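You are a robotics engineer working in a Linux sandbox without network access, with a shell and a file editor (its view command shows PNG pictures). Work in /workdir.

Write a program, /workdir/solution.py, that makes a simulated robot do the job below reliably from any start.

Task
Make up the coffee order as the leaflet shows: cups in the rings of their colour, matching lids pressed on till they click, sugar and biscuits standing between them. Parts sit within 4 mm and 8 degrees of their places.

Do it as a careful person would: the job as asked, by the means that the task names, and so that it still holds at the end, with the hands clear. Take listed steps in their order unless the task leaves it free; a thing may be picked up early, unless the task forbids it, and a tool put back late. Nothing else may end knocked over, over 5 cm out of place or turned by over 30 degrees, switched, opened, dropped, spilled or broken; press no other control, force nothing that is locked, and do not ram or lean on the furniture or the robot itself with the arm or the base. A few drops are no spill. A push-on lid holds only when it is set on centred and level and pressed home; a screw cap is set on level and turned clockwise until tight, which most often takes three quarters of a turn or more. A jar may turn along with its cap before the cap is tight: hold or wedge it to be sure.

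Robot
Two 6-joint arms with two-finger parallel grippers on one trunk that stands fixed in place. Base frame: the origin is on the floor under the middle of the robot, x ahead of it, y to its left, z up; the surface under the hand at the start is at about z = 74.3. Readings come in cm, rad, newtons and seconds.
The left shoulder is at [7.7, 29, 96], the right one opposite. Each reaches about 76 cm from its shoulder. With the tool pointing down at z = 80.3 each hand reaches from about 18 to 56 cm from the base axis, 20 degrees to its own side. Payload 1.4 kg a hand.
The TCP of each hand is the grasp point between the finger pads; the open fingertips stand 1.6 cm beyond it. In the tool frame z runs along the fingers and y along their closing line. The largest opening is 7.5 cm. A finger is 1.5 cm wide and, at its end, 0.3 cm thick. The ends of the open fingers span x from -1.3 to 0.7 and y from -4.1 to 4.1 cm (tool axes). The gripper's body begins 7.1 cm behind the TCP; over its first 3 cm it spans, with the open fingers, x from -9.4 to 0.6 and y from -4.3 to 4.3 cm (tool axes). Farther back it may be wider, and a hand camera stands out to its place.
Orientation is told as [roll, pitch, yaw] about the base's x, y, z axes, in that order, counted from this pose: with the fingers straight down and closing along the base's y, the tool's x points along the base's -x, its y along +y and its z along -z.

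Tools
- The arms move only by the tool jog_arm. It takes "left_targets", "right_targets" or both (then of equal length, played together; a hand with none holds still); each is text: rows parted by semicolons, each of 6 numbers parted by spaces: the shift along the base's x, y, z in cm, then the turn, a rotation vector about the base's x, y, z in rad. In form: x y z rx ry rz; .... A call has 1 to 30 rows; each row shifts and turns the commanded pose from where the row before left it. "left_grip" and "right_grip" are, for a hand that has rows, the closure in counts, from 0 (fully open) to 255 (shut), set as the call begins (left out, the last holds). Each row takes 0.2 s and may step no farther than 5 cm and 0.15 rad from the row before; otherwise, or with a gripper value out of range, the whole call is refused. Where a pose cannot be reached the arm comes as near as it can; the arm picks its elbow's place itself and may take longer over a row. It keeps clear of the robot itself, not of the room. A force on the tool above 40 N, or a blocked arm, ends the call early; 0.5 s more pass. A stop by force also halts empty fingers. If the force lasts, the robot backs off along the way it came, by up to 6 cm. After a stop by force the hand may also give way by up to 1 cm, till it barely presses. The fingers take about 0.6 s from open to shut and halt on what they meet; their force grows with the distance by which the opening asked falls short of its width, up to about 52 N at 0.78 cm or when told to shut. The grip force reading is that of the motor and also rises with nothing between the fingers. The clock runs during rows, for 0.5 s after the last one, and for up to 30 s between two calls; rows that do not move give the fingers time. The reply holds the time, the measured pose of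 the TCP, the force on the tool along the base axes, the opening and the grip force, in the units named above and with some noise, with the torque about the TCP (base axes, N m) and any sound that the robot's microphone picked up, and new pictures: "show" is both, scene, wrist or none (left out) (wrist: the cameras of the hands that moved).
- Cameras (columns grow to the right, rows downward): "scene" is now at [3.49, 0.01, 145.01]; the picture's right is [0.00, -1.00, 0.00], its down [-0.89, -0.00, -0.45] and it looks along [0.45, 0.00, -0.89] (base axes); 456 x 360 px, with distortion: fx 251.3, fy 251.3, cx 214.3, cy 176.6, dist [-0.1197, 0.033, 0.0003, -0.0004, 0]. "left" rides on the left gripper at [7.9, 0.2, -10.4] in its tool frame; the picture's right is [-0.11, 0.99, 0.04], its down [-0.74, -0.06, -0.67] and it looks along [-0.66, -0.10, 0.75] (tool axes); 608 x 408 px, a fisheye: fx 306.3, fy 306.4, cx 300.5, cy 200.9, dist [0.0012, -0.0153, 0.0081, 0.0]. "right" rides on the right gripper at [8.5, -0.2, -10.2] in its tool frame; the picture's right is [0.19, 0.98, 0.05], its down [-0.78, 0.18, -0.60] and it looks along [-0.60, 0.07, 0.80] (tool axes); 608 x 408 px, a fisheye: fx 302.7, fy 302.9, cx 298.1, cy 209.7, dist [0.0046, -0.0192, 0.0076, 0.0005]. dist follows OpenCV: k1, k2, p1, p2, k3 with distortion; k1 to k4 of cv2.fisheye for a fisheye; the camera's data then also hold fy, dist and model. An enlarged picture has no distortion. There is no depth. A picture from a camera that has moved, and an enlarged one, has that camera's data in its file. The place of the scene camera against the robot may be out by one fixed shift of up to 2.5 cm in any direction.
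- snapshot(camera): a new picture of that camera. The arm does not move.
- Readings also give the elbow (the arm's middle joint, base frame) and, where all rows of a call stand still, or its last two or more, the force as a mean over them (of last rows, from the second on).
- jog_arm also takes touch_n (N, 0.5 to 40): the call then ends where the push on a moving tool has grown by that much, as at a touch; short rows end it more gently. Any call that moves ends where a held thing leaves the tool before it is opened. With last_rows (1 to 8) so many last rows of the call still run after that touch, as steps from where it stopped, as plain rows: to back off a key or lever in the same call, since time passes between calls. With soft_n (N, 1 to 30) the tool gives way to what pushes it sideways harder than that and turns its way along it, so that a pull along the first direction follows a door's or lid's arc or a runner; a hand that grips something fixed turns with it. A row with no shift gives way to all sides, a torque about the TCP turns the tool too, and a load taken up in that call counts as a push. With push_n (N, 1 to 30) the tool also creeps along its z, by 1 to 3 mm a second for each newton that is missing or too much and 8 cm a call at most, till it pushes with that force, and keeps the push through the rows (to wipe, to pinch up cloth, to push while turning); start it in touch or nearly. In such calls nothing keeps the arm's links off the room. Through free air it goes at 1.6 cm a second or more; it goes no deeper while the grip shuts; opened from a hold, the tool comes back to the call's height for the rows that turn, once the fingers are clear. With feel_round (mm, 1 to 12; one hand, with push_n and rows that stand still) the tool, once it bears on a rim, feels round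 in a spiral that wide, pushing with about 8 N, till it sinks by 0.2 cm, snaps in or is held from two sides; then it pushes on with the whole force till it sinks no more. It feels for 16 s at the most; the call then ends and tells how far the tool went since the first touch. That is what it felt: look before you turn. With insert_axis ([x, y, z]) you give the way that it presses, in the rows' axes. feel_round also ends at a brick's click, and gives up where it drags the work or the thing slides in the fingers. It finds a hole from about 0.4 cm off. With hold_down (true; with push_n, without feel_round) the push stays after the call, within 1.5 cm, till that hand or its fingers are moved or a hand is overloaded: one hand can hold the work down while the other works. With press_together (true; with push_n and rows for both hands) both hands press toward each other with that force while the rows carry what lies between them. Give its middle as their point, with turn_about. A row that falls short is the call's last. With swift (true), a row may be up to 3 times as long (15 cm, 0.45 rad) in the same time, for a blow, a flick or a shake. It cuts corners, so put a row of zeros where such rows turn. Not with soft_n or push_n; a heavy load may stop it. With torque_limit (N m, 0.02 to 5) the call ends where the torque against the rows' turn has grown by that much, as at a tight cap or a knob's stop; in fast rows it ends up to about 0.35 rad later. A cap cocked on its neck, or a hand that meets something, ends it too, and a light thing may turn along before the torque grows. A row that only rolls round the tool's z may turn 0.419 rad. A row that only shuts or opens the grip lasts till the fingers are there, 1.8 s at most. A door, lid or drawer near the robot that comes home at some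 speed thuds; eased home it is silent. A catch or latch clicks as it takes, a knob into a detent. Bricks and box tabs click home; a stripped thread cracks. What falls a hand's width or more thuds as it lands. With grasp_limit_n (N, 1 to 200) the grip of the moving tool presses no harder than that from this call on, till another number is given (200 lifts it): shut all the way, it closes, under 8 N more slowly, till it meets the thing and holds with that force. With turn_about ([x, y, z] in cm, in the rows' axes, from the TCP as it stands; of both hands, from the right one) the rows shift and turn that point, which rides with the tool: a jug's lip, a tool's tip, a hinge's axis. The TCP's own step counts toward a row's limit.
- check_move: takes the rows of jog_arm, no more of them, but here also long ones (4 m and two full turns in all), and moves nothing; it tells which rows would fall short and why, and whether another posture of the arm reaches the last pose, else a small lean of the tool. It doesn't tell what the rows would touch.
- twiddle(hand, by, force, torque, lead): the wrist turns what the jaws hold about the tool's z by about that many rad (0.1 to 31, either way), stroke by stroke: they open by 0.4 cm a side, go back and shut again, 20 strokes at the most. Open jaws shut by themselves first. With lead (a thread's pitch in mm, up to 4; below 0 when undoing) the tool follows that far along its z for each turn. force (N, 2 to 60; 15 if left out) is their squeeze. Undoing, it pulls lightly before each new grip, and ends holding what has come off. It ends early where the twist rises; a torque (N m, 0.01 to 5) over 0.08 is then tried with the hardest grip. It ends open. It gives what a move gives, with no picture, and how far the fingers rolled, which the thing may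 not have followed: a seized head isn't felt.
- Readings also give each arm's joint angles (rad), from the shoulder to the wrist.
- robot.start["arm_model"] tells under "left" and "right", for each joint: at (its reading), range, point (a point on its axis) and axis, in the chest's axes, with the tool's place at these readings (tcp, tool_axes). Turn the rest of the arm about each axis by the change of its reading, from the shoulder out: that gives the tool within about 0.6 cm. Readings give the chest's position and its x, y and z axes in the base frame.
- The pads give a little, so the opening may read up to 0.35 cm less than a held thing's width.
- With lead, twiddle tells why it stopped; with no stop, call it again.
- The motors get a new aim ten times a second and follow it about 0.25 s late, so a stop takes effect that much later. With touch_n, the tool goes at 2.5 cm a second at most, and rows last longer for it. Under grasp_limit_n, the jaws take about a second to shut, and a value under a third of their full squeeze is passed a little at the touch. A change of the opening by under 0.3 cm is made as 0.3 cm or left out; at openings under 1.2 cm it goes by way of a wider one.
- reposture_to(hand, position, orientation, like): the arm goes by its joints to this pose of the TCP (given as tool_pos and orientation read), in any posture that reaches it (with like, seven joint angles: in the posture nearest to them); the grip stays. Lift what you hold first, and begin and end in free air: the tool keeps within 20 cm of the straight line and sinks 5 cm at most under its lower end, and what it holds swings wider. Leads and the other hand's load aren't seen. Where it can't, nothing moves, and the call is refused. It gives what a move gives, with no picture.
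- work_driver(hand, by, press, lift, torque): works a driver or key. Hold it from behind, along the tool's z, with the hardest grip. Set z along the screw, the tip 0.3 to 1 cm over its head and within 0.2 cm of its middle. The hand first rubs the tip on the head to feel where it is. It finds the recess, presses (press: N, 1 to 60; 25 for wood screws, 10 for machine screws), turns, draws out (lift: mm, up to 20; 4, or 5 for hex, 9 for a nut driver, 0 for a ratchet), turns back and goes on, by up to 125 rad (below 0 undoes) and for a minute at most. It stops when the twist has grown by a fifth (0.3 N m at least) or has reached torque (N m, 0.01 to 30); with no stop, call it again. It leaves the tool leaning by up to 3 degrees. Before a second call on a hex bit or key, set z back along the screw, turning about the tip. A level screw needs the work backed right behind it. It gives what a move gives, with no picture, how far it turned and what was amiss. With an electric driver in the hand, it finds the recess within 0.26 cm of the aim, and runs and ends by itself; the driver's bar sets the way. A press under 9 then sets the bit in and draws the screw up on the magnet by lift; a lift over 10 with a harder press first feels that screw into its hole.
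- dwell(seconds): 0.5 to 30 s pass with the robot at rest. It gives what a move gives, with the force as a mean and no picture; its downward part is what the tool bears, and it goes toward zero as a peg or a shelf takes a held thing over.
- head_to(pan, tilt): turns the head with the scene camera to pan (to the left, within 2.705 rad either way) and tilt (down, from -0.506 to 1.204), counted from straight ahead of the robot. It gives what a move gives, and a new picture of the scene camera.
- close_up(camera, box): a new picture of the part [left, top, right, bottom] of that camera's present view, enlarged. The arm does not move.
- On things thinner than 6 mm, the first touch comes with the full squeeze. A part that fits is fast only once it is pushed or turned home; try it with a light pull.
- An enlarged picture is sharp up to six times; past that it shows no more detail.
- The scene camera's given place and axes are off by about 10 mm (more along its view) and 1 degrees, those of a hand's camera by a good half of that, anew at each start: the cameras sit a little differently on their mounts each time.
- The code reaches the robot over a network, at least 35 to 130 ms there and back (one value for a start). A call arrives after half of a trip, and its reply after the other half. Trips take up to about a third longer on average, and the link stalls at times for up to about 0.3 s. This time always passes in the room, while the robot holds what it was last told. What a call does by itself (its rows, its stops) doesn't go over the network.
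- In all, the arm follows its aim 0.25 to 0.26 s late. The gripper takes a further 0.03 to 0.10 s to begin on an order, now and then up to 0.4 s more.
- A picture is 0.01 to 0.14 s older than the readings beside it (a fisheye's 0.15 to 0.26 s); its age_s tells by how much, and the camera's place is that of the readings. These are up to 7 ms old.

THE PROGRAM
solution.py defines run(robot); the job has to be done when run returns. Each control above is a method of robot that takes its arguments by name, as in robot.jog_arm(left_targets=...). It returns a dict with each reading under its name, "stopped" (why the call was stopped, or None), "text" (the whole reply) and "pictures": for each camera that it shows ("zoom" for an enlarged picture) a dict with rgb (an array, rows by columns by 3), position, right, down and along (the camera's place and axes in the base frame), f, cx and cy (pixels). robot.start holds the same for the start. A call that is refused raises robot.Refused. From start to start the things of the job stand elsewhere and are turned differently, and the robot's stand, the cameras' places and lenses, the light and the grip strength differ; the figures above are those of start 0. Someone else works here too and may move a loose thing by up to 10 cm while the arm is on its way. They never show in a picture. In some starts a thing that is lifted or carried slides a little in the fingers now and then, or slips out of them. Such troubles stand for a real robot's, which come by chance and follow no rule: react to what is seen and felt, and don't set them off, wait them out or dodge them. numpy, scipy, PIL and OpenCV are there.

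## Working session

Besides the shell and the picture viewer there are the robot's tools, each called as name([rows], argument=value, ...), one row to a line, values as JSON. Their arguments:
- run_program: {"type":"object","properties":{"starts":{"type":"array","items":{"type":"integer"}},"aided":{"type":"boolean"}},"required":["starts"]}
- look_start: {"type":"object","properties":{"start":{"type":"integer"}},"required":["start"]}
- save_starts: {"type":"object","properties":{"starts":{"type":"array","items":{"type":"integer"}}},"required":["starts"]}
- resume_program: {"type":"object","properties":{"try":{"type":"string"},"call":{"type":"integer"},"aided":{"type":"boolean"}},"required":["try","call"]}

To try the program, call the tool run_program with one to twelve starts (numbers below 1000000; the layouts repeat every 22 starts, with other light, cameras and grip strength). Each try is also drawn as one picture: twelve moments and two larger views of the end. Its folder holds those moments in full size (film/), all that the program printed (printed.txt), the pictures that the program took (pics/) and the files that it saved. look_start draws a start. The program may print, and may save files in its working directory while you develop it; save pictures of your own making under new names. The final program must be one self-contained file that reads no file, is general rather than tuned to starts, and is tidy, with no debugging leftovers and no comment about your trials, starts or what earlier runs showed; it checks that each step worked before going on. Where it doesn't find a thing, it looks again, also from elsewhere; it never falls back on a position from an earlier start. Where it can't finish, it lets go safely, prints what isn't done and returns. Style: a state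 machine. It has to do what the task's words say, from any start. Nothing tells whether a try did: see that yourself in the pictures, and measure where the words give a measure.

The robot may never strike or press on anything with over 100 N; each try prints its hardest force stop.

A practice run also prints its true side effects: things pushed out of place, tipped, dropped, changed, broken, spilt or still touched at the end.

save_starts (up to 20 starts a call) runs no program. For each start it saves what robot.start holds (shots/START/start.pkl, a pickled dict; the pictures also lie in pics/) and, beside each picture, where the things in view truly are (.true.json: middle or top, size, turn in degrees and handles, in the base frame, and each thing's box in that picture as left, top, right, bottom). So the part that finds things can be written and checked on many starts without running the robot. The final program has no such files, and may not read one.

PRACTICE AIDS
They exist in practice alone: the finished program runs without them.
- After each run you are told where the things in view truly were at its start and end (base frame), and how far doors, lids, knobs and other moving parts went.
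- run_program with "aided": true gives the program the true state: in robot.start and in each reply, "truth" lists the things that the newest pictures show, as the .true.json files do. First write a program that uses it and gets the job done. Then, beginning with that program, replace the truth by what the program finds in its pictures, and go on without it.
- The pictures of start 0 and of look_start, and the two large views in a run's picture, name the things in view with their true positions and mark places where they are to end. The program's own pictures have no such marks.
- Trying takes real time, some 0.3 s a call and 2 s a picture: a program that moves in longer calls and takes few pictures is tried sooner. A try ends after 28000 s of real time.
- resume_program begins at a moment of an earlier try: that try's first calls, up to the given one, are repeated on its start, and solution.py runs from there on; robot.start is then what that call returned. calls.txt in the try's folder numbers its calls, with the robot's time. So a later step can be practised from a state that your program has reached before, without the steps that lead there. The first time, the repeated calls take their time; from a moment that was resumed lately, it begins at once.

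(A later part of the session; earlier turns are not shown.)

View /workdir/v/a.png

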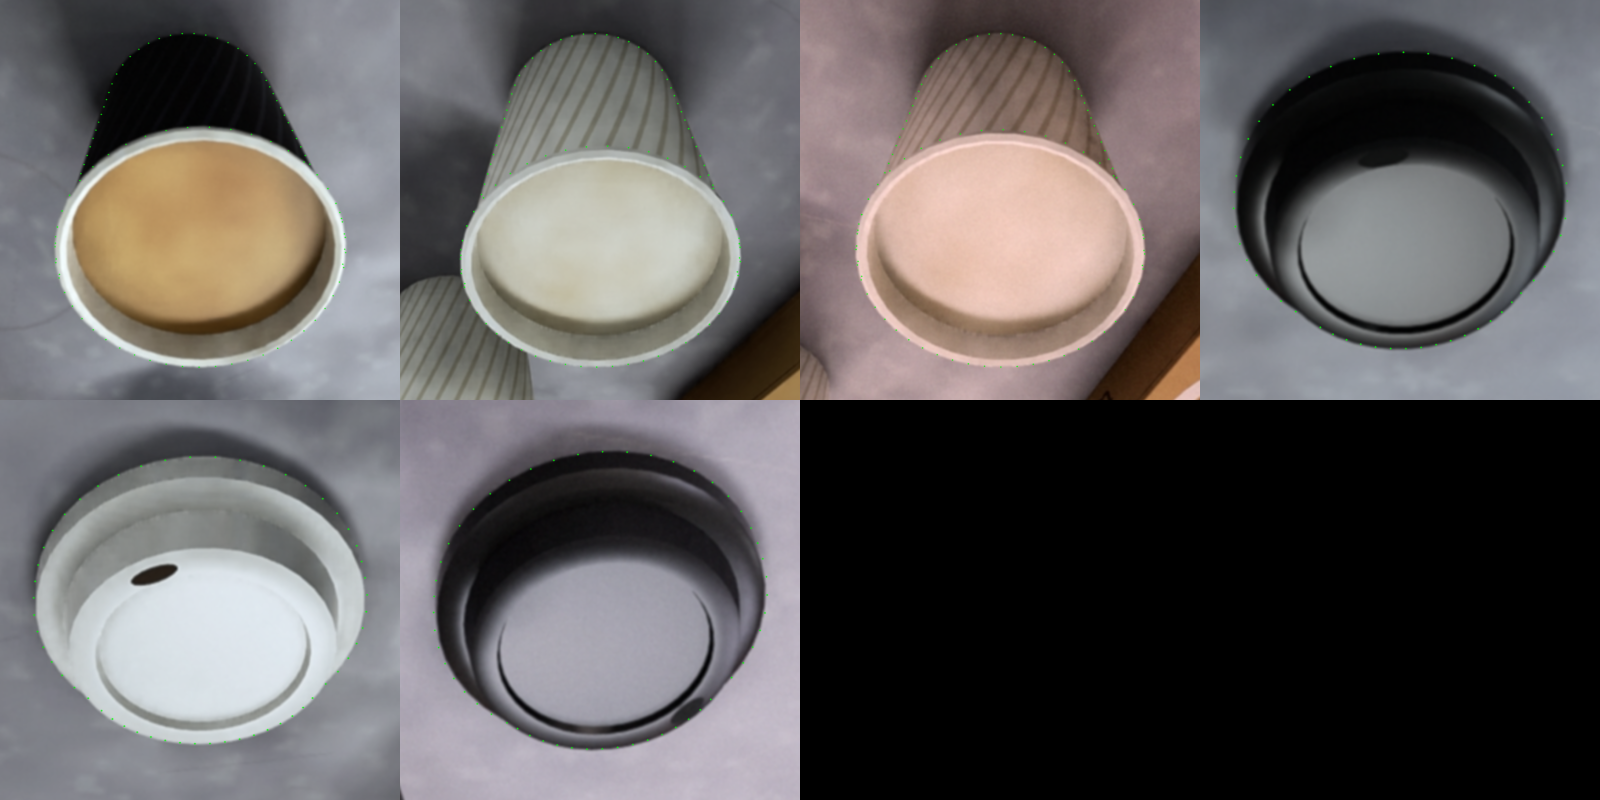

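```bash
cd /workdir && ls && wc -l parts/* && cat parts/1_base.py parts/2_shapes.py
```

```text
dev
mont.py
parts
pics
runs
shots
solution.py
start0
v
  142 parts/1_base.py
  351 parts/2_shapes.py
  219 parts/3_arm.py
  712 total
"""Make up the coffee order: cups, lids, sugar sticks and biscuits go into the carrier.

Every thing is found by fitting its outline to the edges in a picture. The arms and the
cameras are first calibrated against the pattern on the carrier; from then on all poses
are 4 x 4 matrices in that calibrated frame. Lengths are in cm and angles in rad.
"""
import itertools
from dataclasses import dataclass, replace
from enum import Enum, auto

import cv2
import numpy as np
from numpy.linalg import inv, norm
from scipy.optimize import least_squares
from scipy.spatial import ConvexHull
from scipy.spatial.transform import Rotation

DEG = np.pi / 180
UP = np.array([0.0, 0.0, 1.0])
FINGERS_DOWN = np.diag([-1.0, 1.0, -1.0])


# ---------------------------------------------------------------- poses

def frame(rotation=np.eye(3), position=(0, 0, 0)):
    pose = np.eye(4)
    pose[:3, :3], pose[:3, 3] = rotation, position
    return pose


def turn(vector):
    return cv2.Rodrigues(np.array(vector, float))[0]


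def upright(position, yaw=0.0):
    return frame(turn(yaw * UP), position)


def nudged(pose, step):
    """The pose shifted by step[:3] and turned about its own origin by step[3:]."""
    return frame(turn(step[3:]) @ pose[:3, :3], pose[:3, 3] + step[:3])


def shifted(pose, shift):
    return frame(pose[:3, :3], pose[:3, 3] + shift)


def gap(goal, pose):
    """The step that takes pose to goal."""
    rotation = Rotation.from_matrix(goal[:3, :3] @ pose[:3, :3].T)
    return np.r_[goal[:3, 3] - pose[:3, 3], rotation.as_rotvec()]


def put(pose, points):
    return np.asarray(points, float) @ pose[:3, :3].T + pose[:3, 3]


def unit(vectors):
    return vectors / np.maximum(norm(vectors, axis=-1, keepdims=True), 1e-12)


def bearing(vector):
    return np.arctan2(vector[1], vector[0])


def yaw_of(pose):
    return bearing(pose[:, 0])


def tilt_of(pose):
    return np.arccos(np.clip(pose[2, 2], -1, 1))


def wrapped(angle, period=2 * np.pi):
    return (angle + period / 2) % period - period / 2


def tool_axes(heading, lean, roll=0.0):
    """The fingers point down, leaning toward the heading, and close across it."""
    return turn([0, 0, heading]) @ turn([0, -lean, 0]) @ turn([roll, 0, 0]) @ FINGERS_DOWN


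def lattice(xs, ys, zs):
    return np.array(list(itertools.product(xs, ys, zs)), float)


# ---------------------------------------------------------------- pictures

class View:
    """A picture with its lens and the pose of its camera."""

    def __init__(self, picture):
        self.rgb = cv2.GaussianBlur(np.asarray(picture["rgb"], np.float32), (0, 0), 0.7)
        self.size = np.array(self.rgb.shape[1::-1])
        axes = np.array([picture["right"], picture["down"], picture["along"]]).T
        self.told = self.pose = frame(Rotation.from_matrix(axes).as_matrix(), picture["position"])
        self.focal = np.array([picture["f"], picture.get("fy", picture["f"])])
        self.centre = np.array([picture["cx"], picture["cy"]])
        self.fisheye = picture.get("model") == "fisheye"
        self.dist = picture.get("dist", np.zeros(4))
        self.gradients = {}

    def project(self, points):
        local = (np.asarray(points, float) - self.pose[:3, 3]) @ self.pose[:3, :3]
        k = self.dist
        if self.fisheye:
            radius = norm(local[..., :2], axis=-1, keepdims=True) + 1e-9
            angle = np.arctan2(radius, local[..., 2:])
            flat = local[..., :2] / radius * angle * np.polyval([*k[3::-1], 1], angle ** 2)
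        else:
            flat = local[..., :2] / np.maximum(local[..., 2:], 0.1)
            if k[0]:
                flat = flat * np.polyval([k[1], k[0], 1], (flat ** 2).sum(axis=-1, keepdims=True))
        return flat * self.focal + self.centre

    def shows(self, pixels, border=3):
        return np.all((pixels > border) & (pixels < self.size - 1 - border), axis=-1)

    def pixels_per_cm(self, point):
        return self.focal[0] / norm(point - self.pose[:3, 3], axis=-1)

    def sample(self, pixels, image=None):
        """Values of the picture, or of an image like it, at a 2-D array of pixels."""
        image = self.rgb if image is None else image
        return cv2.remap(image, pixels.astype(np.float32), None, cv2.INTER_LINEAR,
                         borderMode=cv2.BORDER_REPLICATE)

    def gradient(self, blur):
        """Colour steps across columns and across rows, spread over so many pixels."""
        blur = max(1, round(blur))
        if blur not in self.gradients:
            soft = cv2.GaussianBlur(self.rgb, (0, 0), blur)
            self.gradients[blur] = [np.gradient(soft, axis=axis) * 2.5 * blur for axis in (1, 0)]
        return self.gradients[blur]

    def box_round(self, points):
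        pixels = self.project(points)
        low = np.clip(pixels.min(axis=0), 0, self.size - 40)
        high = np.clip(pixels.max(axis=0), low + 40, self.size)
        return [float(value) for value in (*low, *high)]


# ---------------------------------------------------------------- shapes

# A tint weighs red, green and blue so that the inside of an outline scores above its outside.
ANY = (0.0, 0.0, 0.0)
DARK = (-0.5, -0.3, -0.2)
LIGHT = (0.1, 0.3, 0.6)
YELLOW = (0.0, 0.7, -0.7)
RED = (0.7, -0.7, 0.0)
BROWN = (0.7, 0.0, -0.7)

# Sizes of the set at scale 1; the scale itself is measured.
CARRIER_HALF, CARRIER_TOP, CARRIER_FLOOR = (12.2, 9.0), 3.0, 0.4
RING_AT, RING_RADIUS, WELL_RADIUS = (7.8, 4.6), 3.5, 2.7
SLOT_AT, SLOT_HALF = 6.2, (1.625, 0.925)
HOLE_AT, HOLE_RADIUS = 2.1, 0.7
CADDY_FLOOR, CADDY_TOP = 0.6, 2.6
CUP_RADIUS, CUP_HEIGHT = 3.1, 6.2
LID_RADIUS, LID_SHOULDER, DOME_RADIUS, LID_HEIGHT = 3.36, 0.7, 2.6, 1.6
STICK_RADIUS, STICK_LENGTH = 0.55, 7.4
BISCUIT_HALF, BISCUIT_LENGTH = (1.5, 0.8), 7.2

OPENING = 7.5
FINGERTIP = 1.6


def circle(radius, z, count=48, centre=(0, 0)):
    angles = np.arange(count) * 2 * np.pi / count
    return np.c_[centre[0] + radius * np.cos(angles), centre[1] + radius * np.sin(angles),
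                 np.full(count, z)]


def rectangle(half, z, centre=(0, 0)):
    corners = np.array([(1, 1), (-1, 1), (-1, -1), (1, -1)]) * half + centre
    return np.c_[corners, np.full(4, z)]


def revolved(profile, count=48):
    return np.vstack([circle(radius, z, count) for radius, z in profile])


def edge_samples(start, end, spacing, face_a, face_b, inside, tint):
    """Rows of: point, direction, normals of the two faces that meet, inner point, tint."""
    count = max(1, round(norm(end - start) / spacing))
    return [(start + (end - start) * (i + 0.5) / count, unit(end - start), face_a, face_b,
             inside, tint) for i in range(count)]


class Solid:
    """A convex part of a thing. With no tint it only hides what lies behind it."""

    def __init__(self, corners, tint=None, spacing=0.4):
        self.corners = corners = np.asarray(corners, float)
        hull = ConvexHull(corners)
        self.planes = np.unique(hull.equations.round(5), axis=0)
        faces, rows = hull.equations[:, :3], []
        for a, neighbours in enumerate(hull.neighbors if tint else []):
            for across, b in enumerate(neighbours):
                if a < b and faces[a] @ faces[b] < 0.99999:
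                    start, end = corners[np.delete(hull.simplices[a], across)]
                    rows += edge_samples(start, end, spacing, faces[a], faces[b],
                                         corners.mean(axis=0), tint)
        self.edges = np.reshape(rows, (-1, 6, 3))

    def crossed(self, eye, points, margin, reach=1.0):
        """Whether the line from the eye to each point meets the solid grown by the margin."""
        room = margin - self.planes[:, :3] @ eye - self.planes[:, 3]
        rate = (points - eye) @ self.planes[:, :3].T + 1e-12
        enter = np.where(rate < 0, room / rate, 0).max(axis=1)
        leave = np.where(rate > 0, room / rate, reach).min(axis=1)
        return enter < np.minimum(leave, reach)

    def distance(self, points):
        return (points @ self.planes[:, :3].T + self.planes[:, 3]).max(axis=-1)


class Shape:
    """Solids, and marks: closed lines on level faces, each with its tint."""

    def __init__(self, solids, marks=()):
        self.solids = solids
        self.corners = np.vstack([solid.corners for solid in solids])
        rows = []
        for line, tint in marks:
            for start, end in zip(line, np.roll(line, 1, axis=0)):
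                rows += edge_samples(start, end, 0.4, UP, np.zeros(3), line.mean(axis=0), tint)
        self.marks = np.reshape(rows, (-1, 6, 3))

    def outline(self, eye):
        """The edge samples that show from the eye: the silhouette and the marks."""
        shown = []
        for owner, edges in [(solid, solid.edges) for solid in self.solids] + [(None, self.marks)]:
            facing = np.einsum("nfk,nk->nf", edges[:, 2:4], eye - edges[:, 0]) > 0
            edges = edges[facing[:, 0] != facing[:, 1]]
            for solid in self.solids:
                if solid is not owner:
                    margin, reach = (-0.03, 1.0) if owner is None else (0.01, 2.0)
                    edges = edges[~solid.crossed(eye, edges[:, 0], margin, reach)]
            shown.append(edges)
        return np.vstack(shown)


def carrier_shape():
    marks = []
    for side in (1, -1):
        for end, tint in ((1, LIGHT), (-1, DARK)):
            centre = (end * RING_AT[0], side * RING_AT[1])
            marks.append((circle(RING_RADIUS, CARRIER_TOP, 48, centre), tint))
        marks.append((rectangle(SLOT_HALF, CARRIER_TOP, (0, side * SLOT_AT)), DARK))
        marks.append((circle(HOLE_RADIUS, CARRIER_TOP, 20, (0, side * HOLE_AT)), DARK))
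    block = np.vstack([rectangle(CARRIER_HALF, z) for z in (0, CARRIER_TOP)])
    return Shape([Solid(block, BROWN, 1.2)], marks)


def cup_shape(tint):
    wall = Solid(revolved([(2.2, 0), (CUP_RADIUS - 0.12, CUP_HEIGHT - 0.2)]), tint)
    rim = Solid(revolved([(CUP_RADIUS, CUP_HEIGHT - 0.16), (CUP_RADIUS, CUP_HEIGHT - 0.04)]), ANY)
    return Shape([wall, rim], [(circle(CUP_RADIUS, CUP_HEIGHT - 0.16), LIGHT)])


def lid_shape(tint):
    skirt = revolved([(LID_RADIUS, 0), (LID_RADIUS, 0.45), (DOME_RADIUS + 0.3, LID_SHOULDER)])
    dome = revolved([(DOME_RADIUS, LID_SHOULDER), (DOME_RADIUS - 0.05, LID_HEIGHT - 0.05)])
    return Shape([Solid(skirt, tint), Solid(dome, tint)])


def stick_shape():
    profile = [(0.3, 0), (STICK_RADIUS, 0.5), (STICK_RADIUS, STICK_LENGTH - 0.5), (0.3, STICK_LENGTH)]
    return Shape([Solid(revolved(profile, 20), YELLOW, 0.25)])


def biscuit_shape():
    block = np.vstack([rectangle(BISCUIT_HALF, z) for z in (0, BISCUIT_LENGTH)])
    return Shape([Solid(block, RED, 0.25)])


# Cross-sections of a finger in tool axes: z, x from, x to, thickness.
FINGER = [(FINGERTIP, -0.57, 0.6, 0.285), (-1.0, -2.6, 0.72, 0.66), (-3.6, -5.4, 0.7, 1.7),
          (-5.6, -9.2, 0.6, 2.6)]


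def finger_shape(side):
    def section(z, back, front, thickness):
        return lattice((back, front), (0, side * thickness), (z,))
    return Shape([Solid(np.vstack([section(*a), section(*b)])) for a, b in zip(FINGER, FINGER[1:])])


def fingertips_shape():
    """The ends of the two open fingers."""
    solids = []
    for side in (1, -1):
        for i, solid in enumerate(finger_shape(side).solids):
            corners = solid.corners + (0, side * OPENING / 2, 0)
            solids.append(Solid(corners, None if i else DARK, 0.07))
    return Shape(solids)


SHAPES = {
    "carrier": carrier_shape(),
    "black cup": cup_shape(DARK), "white cup": cup_shape(ANY),
    "black lid": lid_shape(DARK), "white lid": lid_shape(ANY),
    "sugar stick": stick_shape(), "biscuit": biscuit_shape(),
    "caddy": Shape([Solid(lattice((-5.8, 5.8), (-2.2, 2.2), (0, CADDY_TOP)), BROWN)]),
    "left finger": finger_shape(1), "right finger": finger_shape(-1),
    "palm": Shape([Solid(lattice((-9.4, 0.6), (-6.5, 6.5), (-8.5, -5.6)))]),
    "fingertips": fingertips_shape(),
}


@dataclass(eq=False)
class Thing:
    """A shape at a pose; the origin is the middle of its foot. A fit adds how well it matched."""
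    name: str
    pose: np.ndarray
    scale: float = 1.0
    match: float = 0.0
    seen: int = 0
    information: np.ndarray = None

    @property
    def kind(self):
        return self.name.split()[-1]

    @property
    def position(self):
        return self.pose[:3, 3]

    def world(self, points):
        return put(self.pose, np.multiply(points, self.scale))

    def local(self, points):
        return (points - self.position) @ self.pose[:3, :3] / self.scale

    def corners(self):
        return self.world(SHAPES[self.name].corners)

    def moved(self, motion):
        return replace(self, pose=motion @ self.pose)

    def distance(self, points):
        local = self.local(points)
        return self.scale * np.min([s.distance(local) for s in SHAPES[self.name].solids], axis=0)

    def hides(self, eye, points):
        eye, points = self.local(eye), self.local(points)
        return np.any([s.crossed(eye, points, 0.12) for s in SHAPES[self.name].solids], axis=0)


# ---------------------------------------------------------------- fitting outlines

def outline(view, thing, screens=()):
    """Points of the thing's outline that no screen hides, their pixels, normals and tints."""
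    eye = view.pose[:3, 3]
    edges = SHAPES[thing.name].outline(thing.local(eye))
    edges = edges[view.shows(view.project(thing.world(edges[:, 0])))]
    for screen in screens:
        edges = edges[~screen.hides(eye, thing.world(edges[:, 0]))]
    points = thing.world(edges[:, 0])
    pixels = view.project(points)
    along = unit(view.project(thing.world(edges[:, 0] + 0.01 * edges[:, 1])) - pixels)
    inward = view.project(thing.world(0.99 * edges[:, 0] + 0.01 * edges[:, 4])) - pixels
    normals = along[:, ::-1] * (1, -1)
    normals *= np.where((normals * inward).sum(axis=1) > 0, -1, 1)[:, None]
    return points, pixels, normals, edges[:, 5]


def edge_strength(steps, tints):
    """How well outward colour steps (points x places x rgb) suit the tint of each point."""
    tinted = -np.einsum("npk,nk->np", steps, tints)
    return np.where(tints.any(axis=1)[:, None], tinted, 0.6 * norm(steps, axis=2))


def sweep(view, thing, shifts, blur, screens=()):
    """For each shift of the thing, the share of its outline that lies within blur of an edge."""
    points, _, normals, tints = outline(view, thing, screens)
    if len(points) < 10:
        return np.zeros(len(shifts))
    stride = 1 + len(points) // 80
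    points, normals, tints = points[::stride], normals[::stride], tints[::stride]
    pixels = view.project(points[:, None] + shifts)
    across, down = view.gradient(blur * view.pixels_per_cm(thing.position))
    steps = (view.sample(pixels, across) * normals[:, None, :1]
             + view.sample(pixels, down) * normals[:, None, 1:])
    return (np.tanh(edge_strength(steps, tints) / 20) * view.shows(pixels)).mean(axis=0)


def nearest_edges(view, pixels, normals, tints, window):
    """Offsets along the normals to the best edges within the window, and which are real."""
    offsets = np.arange(-np.ceil(window) - 1.5, np.ceil(window) + 1.6, 0.5)
    colours = view.sample(pixels[:, None] + normals[:, None] * offsets[:, None])
    strength = edge_strength(colours[:, 4:] - colours[:, :-4], tints)
    before, here, after = strength[:, :-2], strength[:, 1:-1], strength[:, 2:]
    peaks = np.where((here >= before) & (here > after) & (here > 3), here, 0)
    offsets = offsets[3:-3]
    best = (np.sqrt(peaks) * np.exp(-0.5 * (offsets / window) ** 2)).argmax(axis=1)
    at = np.arange(len(pixels)), best
    bend = np.minimum(before[at] - 2 * here[at] + after[at], -1e-6)
    return offsets[best] + np.clip(0.25 * (before[at] - after[at]) / bend, -0.5, 0.5), peaks[at] > 0


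def fit(view, thing, doubt, screens=(), window=0.4):
    """The thing moved onto the picture's edges. doubt is the spread of its six pose values."""
    prior, firmness = thing.pose, np.diag(1 / np.maximum(doubt, 1e-5) ** 2)
    per_cm = view.pixels_per_cm(thing.position)
    close = np.hypot(0.9, 0.035 * per_cm)
    for share in (1, 0.7, 0.5, 0.35, 0.25, 0.2):
        points, pixels, normals, tints = outline(view, thing, screens)
        if len(points) < 12:
            return replace(thing, match=0.0, seen=0)
        reach = max(share * window * per_cm, 2 * close)
        offsets, real = nearest_edges(view, pixels, normals, tints, reach)
        slopes = (view.project(points[:, None] + 0.01 * np.eye(3)) - pixels[:, None]) / 0.01
        pull = np.einsum("nak,nk->na", slopes, normals)
        jacobian = np.c_[pull, np.cross(points - thing.position, pull)]
        step, back = np.zeros(6), gap(prior, thing.pose)
        for spread in (reach, reach / 2, reach / 4, reach / 6):
            weights = real / (1 + ((offsets - jacobian @ step) / spread) ** 2) / close ** 2
            information = jacobian.T @ (jacobian * weights[:, None])
            step = np.linalg.solve(information + firmness,
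                                   jacobian.T @ (weights * offsets) + firmness @ back)
        hits = real & (abs(offsets - jacobian @ step) < close)
        thing = replace(thing, pose=nudged(thing.pose, step), match=hits.mean(), seen=hits.sum(),
                        information=information)
    return thing


def seek(view, thing, radius, doubt, screens=(), axes=np.eye(3), depths=(0,), yaws=(0,)):
    """The best fit within the radius along the first two axes, at depths along the third."""
    spacing = max(0.12, radius / 16)
    span = np.arange(-radius, radius + spacing / 2, spacing)
    shifts = lattice(span, span, depths) @ axes.T
    starts = []
    for yaw in yaws:
        turned = replace(thing, pose=nudged(thing.pose, np.r_[0, 0, 0, yaw * UP]))
        scores = sweep(view, turned, shifts, 0.7 * spacing, screens)
        for _ in range(2):
            best = scores.argmax()
            starts.append((scores[best], shifted(turned.pose, shifts[best])))
            scores[norm(shifts - shifts[best], axis=1) < 3 * spacing] = -1
    starts.sort(key=lambda start: -start[0])
    fits = [fit(view, replace(thing, pose=pose), doubt, screens) for _, pose in starts[:3]]
    return max(fits, key=lambda found: found.match * np.sqrt(found.seen))


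def doubts(across, height, tilt=0.0, yaw=0.0):
    return np.array([across, across, height, tilt * DEG, tilt * DEG, yaw * DEG])


def shade_and_warmth(rgb):
    rgb = rgb.astype(np.float32) + 12
    warmth = (rgb[..., 0] - rgb[..., 2]) / (rgb[..., 0] + rgb[..., 2])
    return np.dstack([np.sqrt(rgb.mean(axis=2) / 255), 1.2 * warmth])


def carrier_pattern(yaw, scale, cell):
    """How the empty carrier looks from above, with rows along x and columns along y."""
    span = np.arange(-16, 16.01, cell) / scale
    u, v = np.meshgrid(span, span, indexing="ij")
    x, y = u * np.cos(yaw) + v * np.sin(yaw), abs(v * np.cos(yaw) - u * np.sin(yaw))
    from_ring = np.hypot(abs(x) - RING_AT[0], y - RING_AT[1])
    rgb = np.full(x.shape + (3,), 150)
    rgb[(abs(x) < CARRIER_HALF[0]) & (y < CARRIER_HALF[1])] = (200, 165, 105)
    rgb[(from_ring < RING_RADIUS) & (x > 0)] = 245
    rgb[(from_ring < RING_RADIUS) & (x < 0)] = 60
    rgb[from_ring < WELL_RADIUS] = (70, 50, 25)
    rgb[np.hypot(x, y - HOLE_AT) < HOLE_RADIUS] = (20, 12, 5)
    rgb[(abs(x) < SLOT_HALF[0]) & (abs(y - SLOT_AT) < SLOT_HALF[1])] = (20, 12, 5)
    return shade_and_warmth(rgb)


def find_carrier(view, guess, radius, yaws, screens=()):
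    """The carrier within the radius of the guess, turned from it by about one of the yaws."""
    cell = 0.4
    top, eye = guess.world(CARRIER_TOP * UP), view.pose[:3, 3]
    span = np.arange(-radius - 16, radius + 16.01, cell)
    pixels = view.project(top + lattice(span, span, (0,)).reshape(len(span), -1, 3))
    plan = shade_and_warmth(view.sample(pixels))
    plan[~view.shows(pixels)] = plan.mean(axis=(0, 1))
    starts = []
    for yaw, zoom in itertools.product(yaw_of(guess.pose) + yaws, (0.88, 0.94, 1, 1.06, 1.13)):
        pattern = carrier_pattern(yaw, zoom * guess.scale, cell)
        _, score, _, (column, row) = cv2.minMaxLoc(cv2.matchTemplate(plan, pattern, cv2.TM_CCOEFF_NORMED))
        middle = eye + (top + (row * cell - radius, column * cell - radius, 0) - eye) / zoom
        starts.append((score, upright(middle - guess.scale * CARRIER_TOP * UP, yaw)))
    starts.sort(key=lambda start: -start[0])
    fits = []
    for _, pose in starts[:4]:
        rough = fit(view, replace(guess, pose=pose), doubts(2, 2, 4, 4), screens, window=0.9)
        fits.append(fit(view, rough, doubts(2, 2, 4, 4), screens))
    return max(fits, key=lambda found: found.seen)
```

```bash
cd /workdir && cat parts/3_arm.py && cat dev/dbg.py dev/ed.py dev/t7.py dev/t9.py && cat solution.py
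```

```text
# ---------------------------------------------------------------- the robot

SHOULDER = np.array([6.0, 30.0, 96.0])
# From each joint to the next, and the axis of each joint, with the forearm level and ahead.
LINKS = np.array([(2, 0, 0), (0, 0, 26.4), (24.5, 0, 6), (7.4, 0, 0), (0, 0, 0), (16.63, 0, -4.4)])
AXES = np.eye(3)[[2, 1, 1, 1, 2, 0]]
TOOL_AHEAD = turn([0, np.pi / 2, 0])
WRIST_LIMITS = np.array([1.536, 1.536, 2.059])
# Spread of an arm's errors: joint offsets, joint gains, sag, its base and its camera's turn.
ARM_DOUBT = np.r_[np.array([1.5, 2.5, 2.5, 3, 2, 3]) * DEG, [0.015] * 6,
                  np.array([0.02, 0.02, 0.05]) * DEG, doubts(1.5, 0.8, 1, 0.5), [0.5 * DEG] * 3]
HEAD_DOUBT = doubts(1.6, 2.0, 1, 1)


def counts(width):
    return int(round(255 * (1 - np.clip(width / OPENING, 0, 1))))


class Link:
    """The robot's controls, with its newest readings."""

    def __init__(self, robot):
        self.robot = robot
        self.readings = robot.start

    def call(self, control, **arguments):
        reply = getattr(self.robot, control)(**arguments)
        if "left_tool_pos" in reply:
            self.readings = reply
        return reply

    def picture(self, camera, box=None):
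        if box is None:
            return View(self.call("snapshot", camera=camera)["pictures"][camera])
        return View(self.call("close_up", camera=camera, box=box)["pictures"]["zoom"])


class Head:
    """The scene camera."""

    def __init__(self, link):
        self.link = link
        self.doubt, self.errors = HEAD_DOUBT, np.zeros(6)
        self.lens = View(link.readings["pictures"]["scene"])

    def turn_to(self, pan, tilt):
        self.lens = self.corrected(View(self.link.call("head_to", pan=pan, tilt=tilt)["pictures"]["scene"]))

    def camera_pose(self, told):
        return nudged(told, self.errors)

    def corrected(self, view):
        view.pose = self.camera_pose(view.told)
        return view

    def look(self, points=None):
        box = None if points is None else self.corrected(self.lens).box_round(points)
        return self.corrected(self.link.picture("scene", box))


class Arm:
    """One arm with its hand camera. Poses are true ones, unless they are called told."""

    def __init__(self, link, name):
        self.link, self.name = link, name
        self.side = 1 if name == "left" else -1
        self.shoulder = SHOULDER * (1, self.side, 1)
        self.doubt, self.errors = ARM_DOUBT, np.zeros(len(ARM_DOUBT))
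        self.lens = View(link.readings["pictures"][name])
        self.told_mount = inv(self.told_pose()) @ self.lens.told
        self.mount = self.told_mount
        self.fingertips_match = 0.0

    # kinematics

    def joints(self, told):
        """The joint angles of a told pose, and the cm of reach that are left."""
        axes = told[:3, :3] @ TOOL_AHEAD.T
        wrist = told[:3, 3] - axes @ LINKS[5] - self.shoulder
        swing = bearing(wrist)
        pitch, bend, roll = Rotation.from_matrix(turn(-swing * UP) @ axes).as_euler("YZX")
        out, _, up = turn(-swing * UP) @ wrist - LINKS[0] - turn([0, pitch, 0]) @ LINKS[3]
        upper, fore, span = norm(LINKS[1]), norm(LINKS[2]), np.hypot(out, up)
        fold = np.arccos(np.clip((span ** 2 - upper ** 2 - fore ** 2) / (2 * upper * fore), -1, 1))
        lift = np.arctan2(out, up) - np.arctan2(fore * np.sin(fold), upper + fore * np.cos(fold))
        elbow = fold - np.arctan2(LINKS[2, 0], LINKS[2, 2])
        return np.array([swing, lift, elbow, pitch - lift - elbow, bend, roll]), upper + fore - span

    def chain(self, angles):
        """The tool's pose and the joints' places, from the shoulder."""
        axes, places = np.eye(3), [np.zeros(3)]
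        for angle, axis, link in zip(angles, AXES, LINKS):
            axes = axes @ turn(angle * axis)
            places.append(places[-1] + axes @ link)
        return frame(axes @ TOOL_AHEAD, places[-1]), np.array(places)

    def true_pose(self, told):
        offset, gain, sag, base = np.split(self.errors[:-3], [6, 12, 15])
        angles, _ = self.joints(told)
        plain, places = self.chain(angles)
        levers = ((places[5] + places[6]) / 2 - places[1:4]) @ turn(angles[0] * UP)[:, 0]
        bent, _ = self.chain(angles * (1 + gain) + offset + np.r_[0, sag * levers, 0, 0])
        stand = frame(position=self.shoulder)
        return nudged(stand, base) @ bent @ inv(stand @ plain) @ told

    def told_for(self, pose):
        told = pose
        for _ in range(3):
            told = nudged(told, gap(pose, self.true_pose(told)))
        return told

    def slack(self, pose):
        """About how many cm the pose lies inside what the arm can take."""
        angles, reach = self.joints(nudged(pose, gap(pose, self.true_pose(pose))))
        return min(reach, 12 * (WRIST_LIMITS - abs(angles[3:])).min(), 12 * (1.48 - angles[2]))

    # senses

    def reading(self, what):
        return self.link.readings[f"{self.name}_{what}"]

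    def told_pose(self):
        roll, pitch, yaw = self.reading("orientation")
        return frame(tool_axes(yaw, -pitch, roll), self.reading("tool_pos"))

    def pose(self):
        return self.true_pose(self.told_pose())

    def width(self):
        return self.reading("gripper_width")

    def camera_in_tool(self):
        return frame(turn(self.errors[-3:])) @ self.mount

    def camera_pose(self, told):
        return self.true_pose(told @ inv(self.told_mount)) @ self.camera_in_tool()

    def look(self, points=None):
        """The hand camera's whole picture, or an enlarged one round the points."""
        self.lens.pose = self.pose() @ self.camera_in_tool()
        view = self.link.picture(self.name, None if points is None else self.lens.box_round(points))
        view.pose = self.camera_pose(view.told)
        return view

    def parts(self):
        """The fingers and the palm, as things that hide others."""
        pose, half = self.pose(), self.width() / 2
        return [Thing("left finger", shifted(pose, half * pose[:3, 1])),
                Thing("right finger", shifted(pose, -half * pose[:3, 1])), Thing("palm", pose)]

    def find_fingertips(self):
        """Learn from the open fingertips in the picture how the camera sits on the hand."""
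        view = self.look(put(self.pose(), lattice((-1, 1.5), (-6.2, 6.2), (-1, 2.6))))
        view.pose = self.told_mount
        doubt = doubts(0.7, 0.7, 0.4, 0.4)
        tips = seek(view, Thing("fingertips", np.eye(4)), 2.0, doubt, axes=view.pose[:3, :3],
                    depths=np.arange(-3, 3.1, 0.3))
        if tips.match > self.fingertips_match:
            self.fingertips_match, self.mount = tips.match, inv(tips.pose) @ self.told_mount

    # moves

    def play(self, rows, width=None, **options):
        options[f"{self.name}_targets"] = ";".join(" ".join(f"{v:.5f}" for v in row) for row in rows)
        if width is not None:
            options[f"{self.name}_grip"] = counts(width)
        return self.link.call("jog_arm", **options)

    def step(self, step, pace=4.0, rest=1, **options):
        """Move by the step, easing in and out, at up to pace cm a row, and rest so many rows."""
        count = int(np.ceil(1.5 * max(norm(step[:3]) / pace, norm(step[3:]) / 0.13, 0.01)))
        along = np.linspace(0, 1, count + 1)
        rows = list(np.outer(np.diff(along ** 2 * (3 - 2 * along)), step)) + [np.zeros(6)] * rest
        for first in range(0, len(rows), 30):
            reply = self.play(rows[first:first + 30], **options)
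            if reply["stopped"]:
                break
        return reply

    def move(self, goal, **options):
        return self.step(gap(self.told_for(goal), self.told_pose()), **options)


class Calibration:
    """Finds the errors of the arms and the head, and the carrier's place and scale."""

    def __init__(self, carrier):
        self.carrier = carrier
        self.sightings = []

    def add(self, owner, view, found):
        spread = 4 * inv(found.information) + np.diag(doubts(0.08, 0.08, 0.12, 0.12) ** 2)
        self.sightings.append((owner, view.told, view.pose, found, np.linalg.cholesky(inv(spread)).T))

    def misfits(self):
        rows = []
        for owner, told, assumed, found, weight in self.sightings:
            relative = inv(owner.camera_pose(told)) @ self.carrier.pose
            relative[:3, 3] *= found.scale / self.carrier.scale
            rows.append(weight @ gap(assumed @ relative, found.pose))
        return np.array(rows)

    def solve(self):
        """Fit all errors to the sightings; gives the worst misfit in standard deviations."""
        owners = list(dict.fromkeys(sighting[0] for sighting in self.sightings))
        ends = np.cumsum([5] + [len(owner.doubt) for owner in owners])

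        def residuals(values):
            self.carrier = Thing("carrier", upright(values[:3], values[3] * DEG), values[4] / 50)
            for owner, part in zip(owners, np.split(values, ends)[1:]):
                owner.errors = part * owner.doubt
            return np.r_[self.misfits().ravel(), values[5:], (self.carrier.scale - 1) / 0.1]

        start = np.r_[self.carrier.position, yaw_of(self.carrier.pose) / DEG, 50 * self.carrier.scale,
                      np.concatenate([owner.errors / owner.doubt for owner in owners])]
        residuals(least_squares(residuals, start, max_nfev=5).x)
        return abs(self.misfits()).max()


import sys,glob,types,pickle,cv2,numpy as np
sys.path[:0]=['/workdir']
from mont import mont
np.set_printoptions(precision=2,suppress=True,linewidth=200)
def source(): return ''.join(open(f).read() for f in sorted(glob.glob('/workdir/parts/*.py')))
def module():
    m=types.ModuleType('S'); sys.modules['S']=m; open('/tmp/S.py','w').write(source()); exec(compile(source(),'/tmp/S.py','exec'),m.__dict__); return m
S=module()
def draw(view,things,screens=(),crop=None,size=400,txt=''):
    k=3; I=cv2.resize(np.clip(view.rgb,0,255).astype(np.uint8)[...,::-1],None,fx=k,fy=k,interpolation=cv2.INTER_CUBIC); A=[]
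    for t,col in zip(things,[(0,255,0),(255,0,255),(255,255,0),(0,0,255)]*9):
        _,px,_,_=S.outline(view,t,screens); A.append(px)
        for u in (px+.5)*k-.5: cv2.circle(I,(int(u[0]*8),int(u[1]*8)),10 if crop else 20,col,-1,cv2.LINE_AA,3)
    if crop and len(np.vstack(A)):
        A=np.vstack(A)*k; c=(A.min(0)+A.max(0))/2; w=(A.max(0)-A.min(0)).max()*crop
        I=cv2.getRectSubPix(I,(int(w),int(w)),tuple(c))
    I=cv2.resize(I,(size,int(size*I.shape[0]/I.shape[1])),interpolation=cv2.INTER_AREA)
    cv2.putText(I,txt,(3,14),0,.45,(0,255,255),1,cv2.LINE_AA)
    return I
def tool(r,h):
    a,b,c=r[h+'_orientation']; return S.frame(S.tool_axes(c,-b,a),r[h+'_tool_pos'])
def tune(name,make,x0,cases,doubt,steps,rounds=4,win=.2):
    """coordinate search of shape parameters; cases: [view,thing,screens]"""
    def cost(x,keep=False):
        make(x); c=0
        for k in cases:
            v,t,sc=k
            f=S.fit(v,t,doubt,sc,window=win)
            if keep: k.append(f) if False else None; res.append(f)
            P,px,n,ti=S.outline(v,f,sc); o,real=S.nearest_edges(v,px,n,ti,.15*v.pixels_per_cm(f.position)); o=o/v.pixels_per_cm(f.position)
            c+=np.mean(np.log1p((np.where(real,o,.15)/.015)**2))
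        return c/len(cases)
    x=np.array(x0,float); st=np.array(steps,float)*np.ones(len(x)); best=cost(x)
    for r in range(rounds):
        for i in range(len(x)):
            for sg in (1,-1):
                moved=False
                while True:
                    y=x.copy(); y[i]+=sg*st[i]; c=cost(y)
                    if c<best-1e-4: best,x,moved=c,y,True
                    else: break
                if moved: break
        print(r,'%.3f'%best,np.round(x,3).tolist()); st*=.6
    res=[]; cost(x,True); return x,res
def sub(f,a,b,n=1):
    f='/workdir/parts/'+[x for x in __import__('os').listdir('/workdir/parts') if x.startswith(str(f))][0]
    s=open(f).read(); assert s.count(a)>=1,('missing',a); assert n==0 or s.count(a)==n,('count',s.count(a),a); open(f,'w').write(s.replace(a,b))
def span(f,a,b,new):
    f='/workdir/parts/'+[x for x in __import__('os').listdir('/workdir/parts') if x.startswith(str(f))][0]
    s=open(f).read(); i=s.index(a); j=s.index(b,i+1) if b else len(s); open(f,'w').write(s[:i]+new+s[j:])
from dbg import *
import time
class Fake: pass
def replay(s,verbose=False):
    L=pickle.load(open(f'/workdir/runs/006_start{s}/log.pkl','rb'))
    R=Fake(); R.start=L[0][2]; link=S.Link(R); arms={h:S.Arm(link,h) for h in('left','right')}; head=S.Head(link)
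    Z=[(r,L[i-1][2],k['camera']) for i,(n,k,r) in enumerate(L) if n=='close_up']
    for h,a in arms.items():
        for r,pr,_ in [z for z in Z if z[2]==h][:2]:
            R.close_up=lambda **k:r; link.readings=pr; a.find_fingertips()
    v=S.View(L[3][2]['pictures']['scene']); t0=time.time()
    c=S.find_carrier(v,S.Thing('carrier',S.upright([42,0,74])),24,np.arange(0,360,6)*S.DEG); 
    v=S.View(Z[0][0]['pictures']['zoom']); c2=S.fit(v,c,S.doubts(2,2,4,4)); print('scene',c.match,c2.match,c2.position,time.time()-t0)
    k=(v.pose[2,3]-74)/(v.pose[2,3]-c2.position[2])
    cal=S.Calibration(S.Thing('carrier',S.upright(v.pose[:3,3]+k*(c2.position-v.pose[:3,3]),S.yaw_of(c2.pose)),k)); cal.add(head,v,c2)
    for h,a in arms.items():
        for r in [r for n,k,r in L if n=='jog_arm' and h in r['pictures']][:7]:
            link.readings=r; R.snapshot=lambda **k:r; v=a.look()
            f=S.find_carrier(v,cal.carrier,7,np.array([-5,0,5])*S.DEG,a.parts())
            g=S.gap(f.pose,cal.carrier.pose)*[1,1,1,57,57,57]; m=0
            if f.match>.55: cal.add(a,v,f); m=cal.solve()
            if verbose: print(h,'%.2f'%f.match,f.seen,g,'%.1f %.4f'%(m,cal.carrier.scale))
    t=L[3][2]['truth'][0]
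    print(s,'scale %.4f true %.4f'%(cal.carrier.scale,(t['size'][0]+t['size'][1])/42.4),cal.carrier.position-[*t['centre'][:2],t['foot_top_z'][0]],'mis %.1f'%m,[round(a.fingertips_match,2) for a in arms.values()],time.time()-t0)
    V={'scene':[head.corrected(S.View(z[0]['pictures']['zoom'])) for z in Z[:3]]}
    for h,a in arms.items():
        V[h]=[]
        for r,pr,_ in [z for z in Z if z[2]==h][2:]:
            link.readings=pr; v=S.View(r['pictures']['zoom']); v.pose=a.camera_pose(v.told); V[h].append((v,a.parts(),pr['truth']))
    return V,cal.carrier,L[3][2]['truth']
if __name__=='__main__':
    pickle.dump({s:replay(s,s in(2,5)) for s in (2,3,4,5,6,8)},open('/tmp/cal.pkl','wb'))
from dbg import *
D=pickle.load(open('/tmp/cal.pkl','rb'))
NM={'black piccolo cup':'black cup','white piccolo cup':'white cup','black piccolo lid':'black lid','white piccolo lid':'white lid','wrapped biscuit':'biscuit','sugar stick':'sugar stick','sugar caddy':'caddy'}
def true_things(T,car):
    t0=[t for t in T if t['name']=='cup carrier'][0]; M=S.upright(car.position)@S.inv(S.upright([*t0['centre'][:2],t0['foot_top_z'][0]])); o=[]
    for t in T:
        if t['name'] in NM:
            z=t0['foot_top_z'][0]+(.6*car.scale if NM[t['name']] in('biscuit','sugar stick') else 0)
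            o.append(S.Thing(NM[t['name']],M@S.upright([*t['centre'][:2],z],t.get('yaw',0)*S.DEG),car.scale))
    return o
def cases():
    C={}
    for s,(V,car,T) in D.items():
        car=S.replace(car,scale=(T[0]['size'][0]+T[0]['size'][1])/42.4)
        for h in('left','right'):
            for v,parts,_ in V[h]:
                for t in true_things(T,car):
                    if S.norm((t.position-parts[2].position)[:2])<4.5 and not(s==3 and t.name=='black cup'):
                        sc=parts+[x for x in true_things(T,car) if S.norm(x.position-t.position)>.1]
                        f=S.seek(v,t,1.2,S.doubts(1,.4,0,5),sc); C.setdefault(t.kind,[]).append([v,f,sc]); f.true=t
    return C
if __name__=='__main__':
    C=cases(); ims=[]
    for k,c in C.items():
        print(k,[('%.2f'%f.match,(f.position-f.true.position).round(2).tolist()) for v,f,sc in c])
        ims+=[draw(v,[f],sc,crop=1.2) for v,f,sc in c[:3 if k!='caddy' else 1]]
    mont(ims[:12],'/workdir/v/a.png',4)
import sys; sys.path.insert(0,'/workdir/dev')
from exp import *
from cam import *
def zoom(g,cam,c,X):
    uv=c.proj(X); H,W=c.rgb.shape[:2]
    lo=np.clip(uv.min(0),0,[W,H]); hi=np.clip(uv.max(0),0,[W,H])
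    return g.call('close_up',camera=cam,box=[float(v) for v in (*lo,*hi)])
def cube(p,r): return np.array(p)+np.array([[a,b,c] for a in(-1,1) for b in (-1,1) for c in (-1,1)])*r
def run(robot):
    g=Rig(robot)
    g.go('left',[20,48,100],toolR(0.5,0)); g.go('right',[20,-48,100],toolR(-0.5,0))
    r=g.call('head_to',pan=0,tilt=1.0); T=r['truth']; C=Cam(r['pictures']['scene'])
    c=np.array([t for t in T if t['name']=='cup carrier'][0]['centre']); z0=c[2]-1.5
    zoom(g,'scene',C,cube(c,[15,15,2]))
    for sg in(1,-1): zoom(g,'scene',C,cube([45,sg*25,77],[27,26,2]))
    zoom(g,'scene',C,cube([70,0,88],[6,26,14]))
    for h,sg in (('left',1),('right',-1)):
        k=g.kin[h]; cy=c[1]*sg
        def reach(p,hd,l):
            while True:
                R=toolR(hd,np.radians(l)); q,e=k.ik(np.array(p),R)
                if e<.01 and q[2]>.6 or l>50: return R
                l+=3
        for i,(x,y,z,l,dh) in enumerate([(c[0]-14,cy+12,23,10,0),(30,33,16,25,.3),(48,32,16,25,0),(c[0]+2,cy+16,14,25,.3),(c[0]-8,cy+7,14,25,-.3),(c[0]-12,cy-4,15,25,0),(c[0]-6,cy+5,21,5,.3)]):
            p=[x,y*sg,z0+z]; az=np.arctan2(y-30,x-6); hd=np.clip(np.arctan2(cy-y,c[0]-x)+dh,az-1.2,az+1.2)
            r=g.go(h,p,reach(p,hd*sg,l),hold=3,show='wrist')
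            if i in(1,2): zoom(g,h,Cam(r['pictures'][h]),g.pose(h)[0]+cube([.6,0,1],[.5,5.5,2])@g.pose(h)[1].T)
        for nm,up,rad in (('cup',5,5),('lid',4,5),('caddy',10,7)):
            t=[t for t in T if t['name'].endswith(nm) and t['centre'][1]*sg>0]
            if not t: continue
            t=t[0]; p=np.r_[t['centre'][:2],t['foot_top_z'][1]+up]; R=reach(np.r_[p[:2],z0+15],np.arctan2(p[1]-30*sg,p[0]-6),15)
            g.go(h,np.r_[p[:2],z0+15],R); r=g.go(h,p,hold=3,show='wrist'); zoom(g,h,Cam(r['pictures'][h]),cube(t['centre'],[rad-1,rad,rad*.6]))
            g.go(h,np.r_[p[:2],z0+15])
        g.go(h,[20,sg*48,100],toolR(sg*0.5,0))
    g.save()
```

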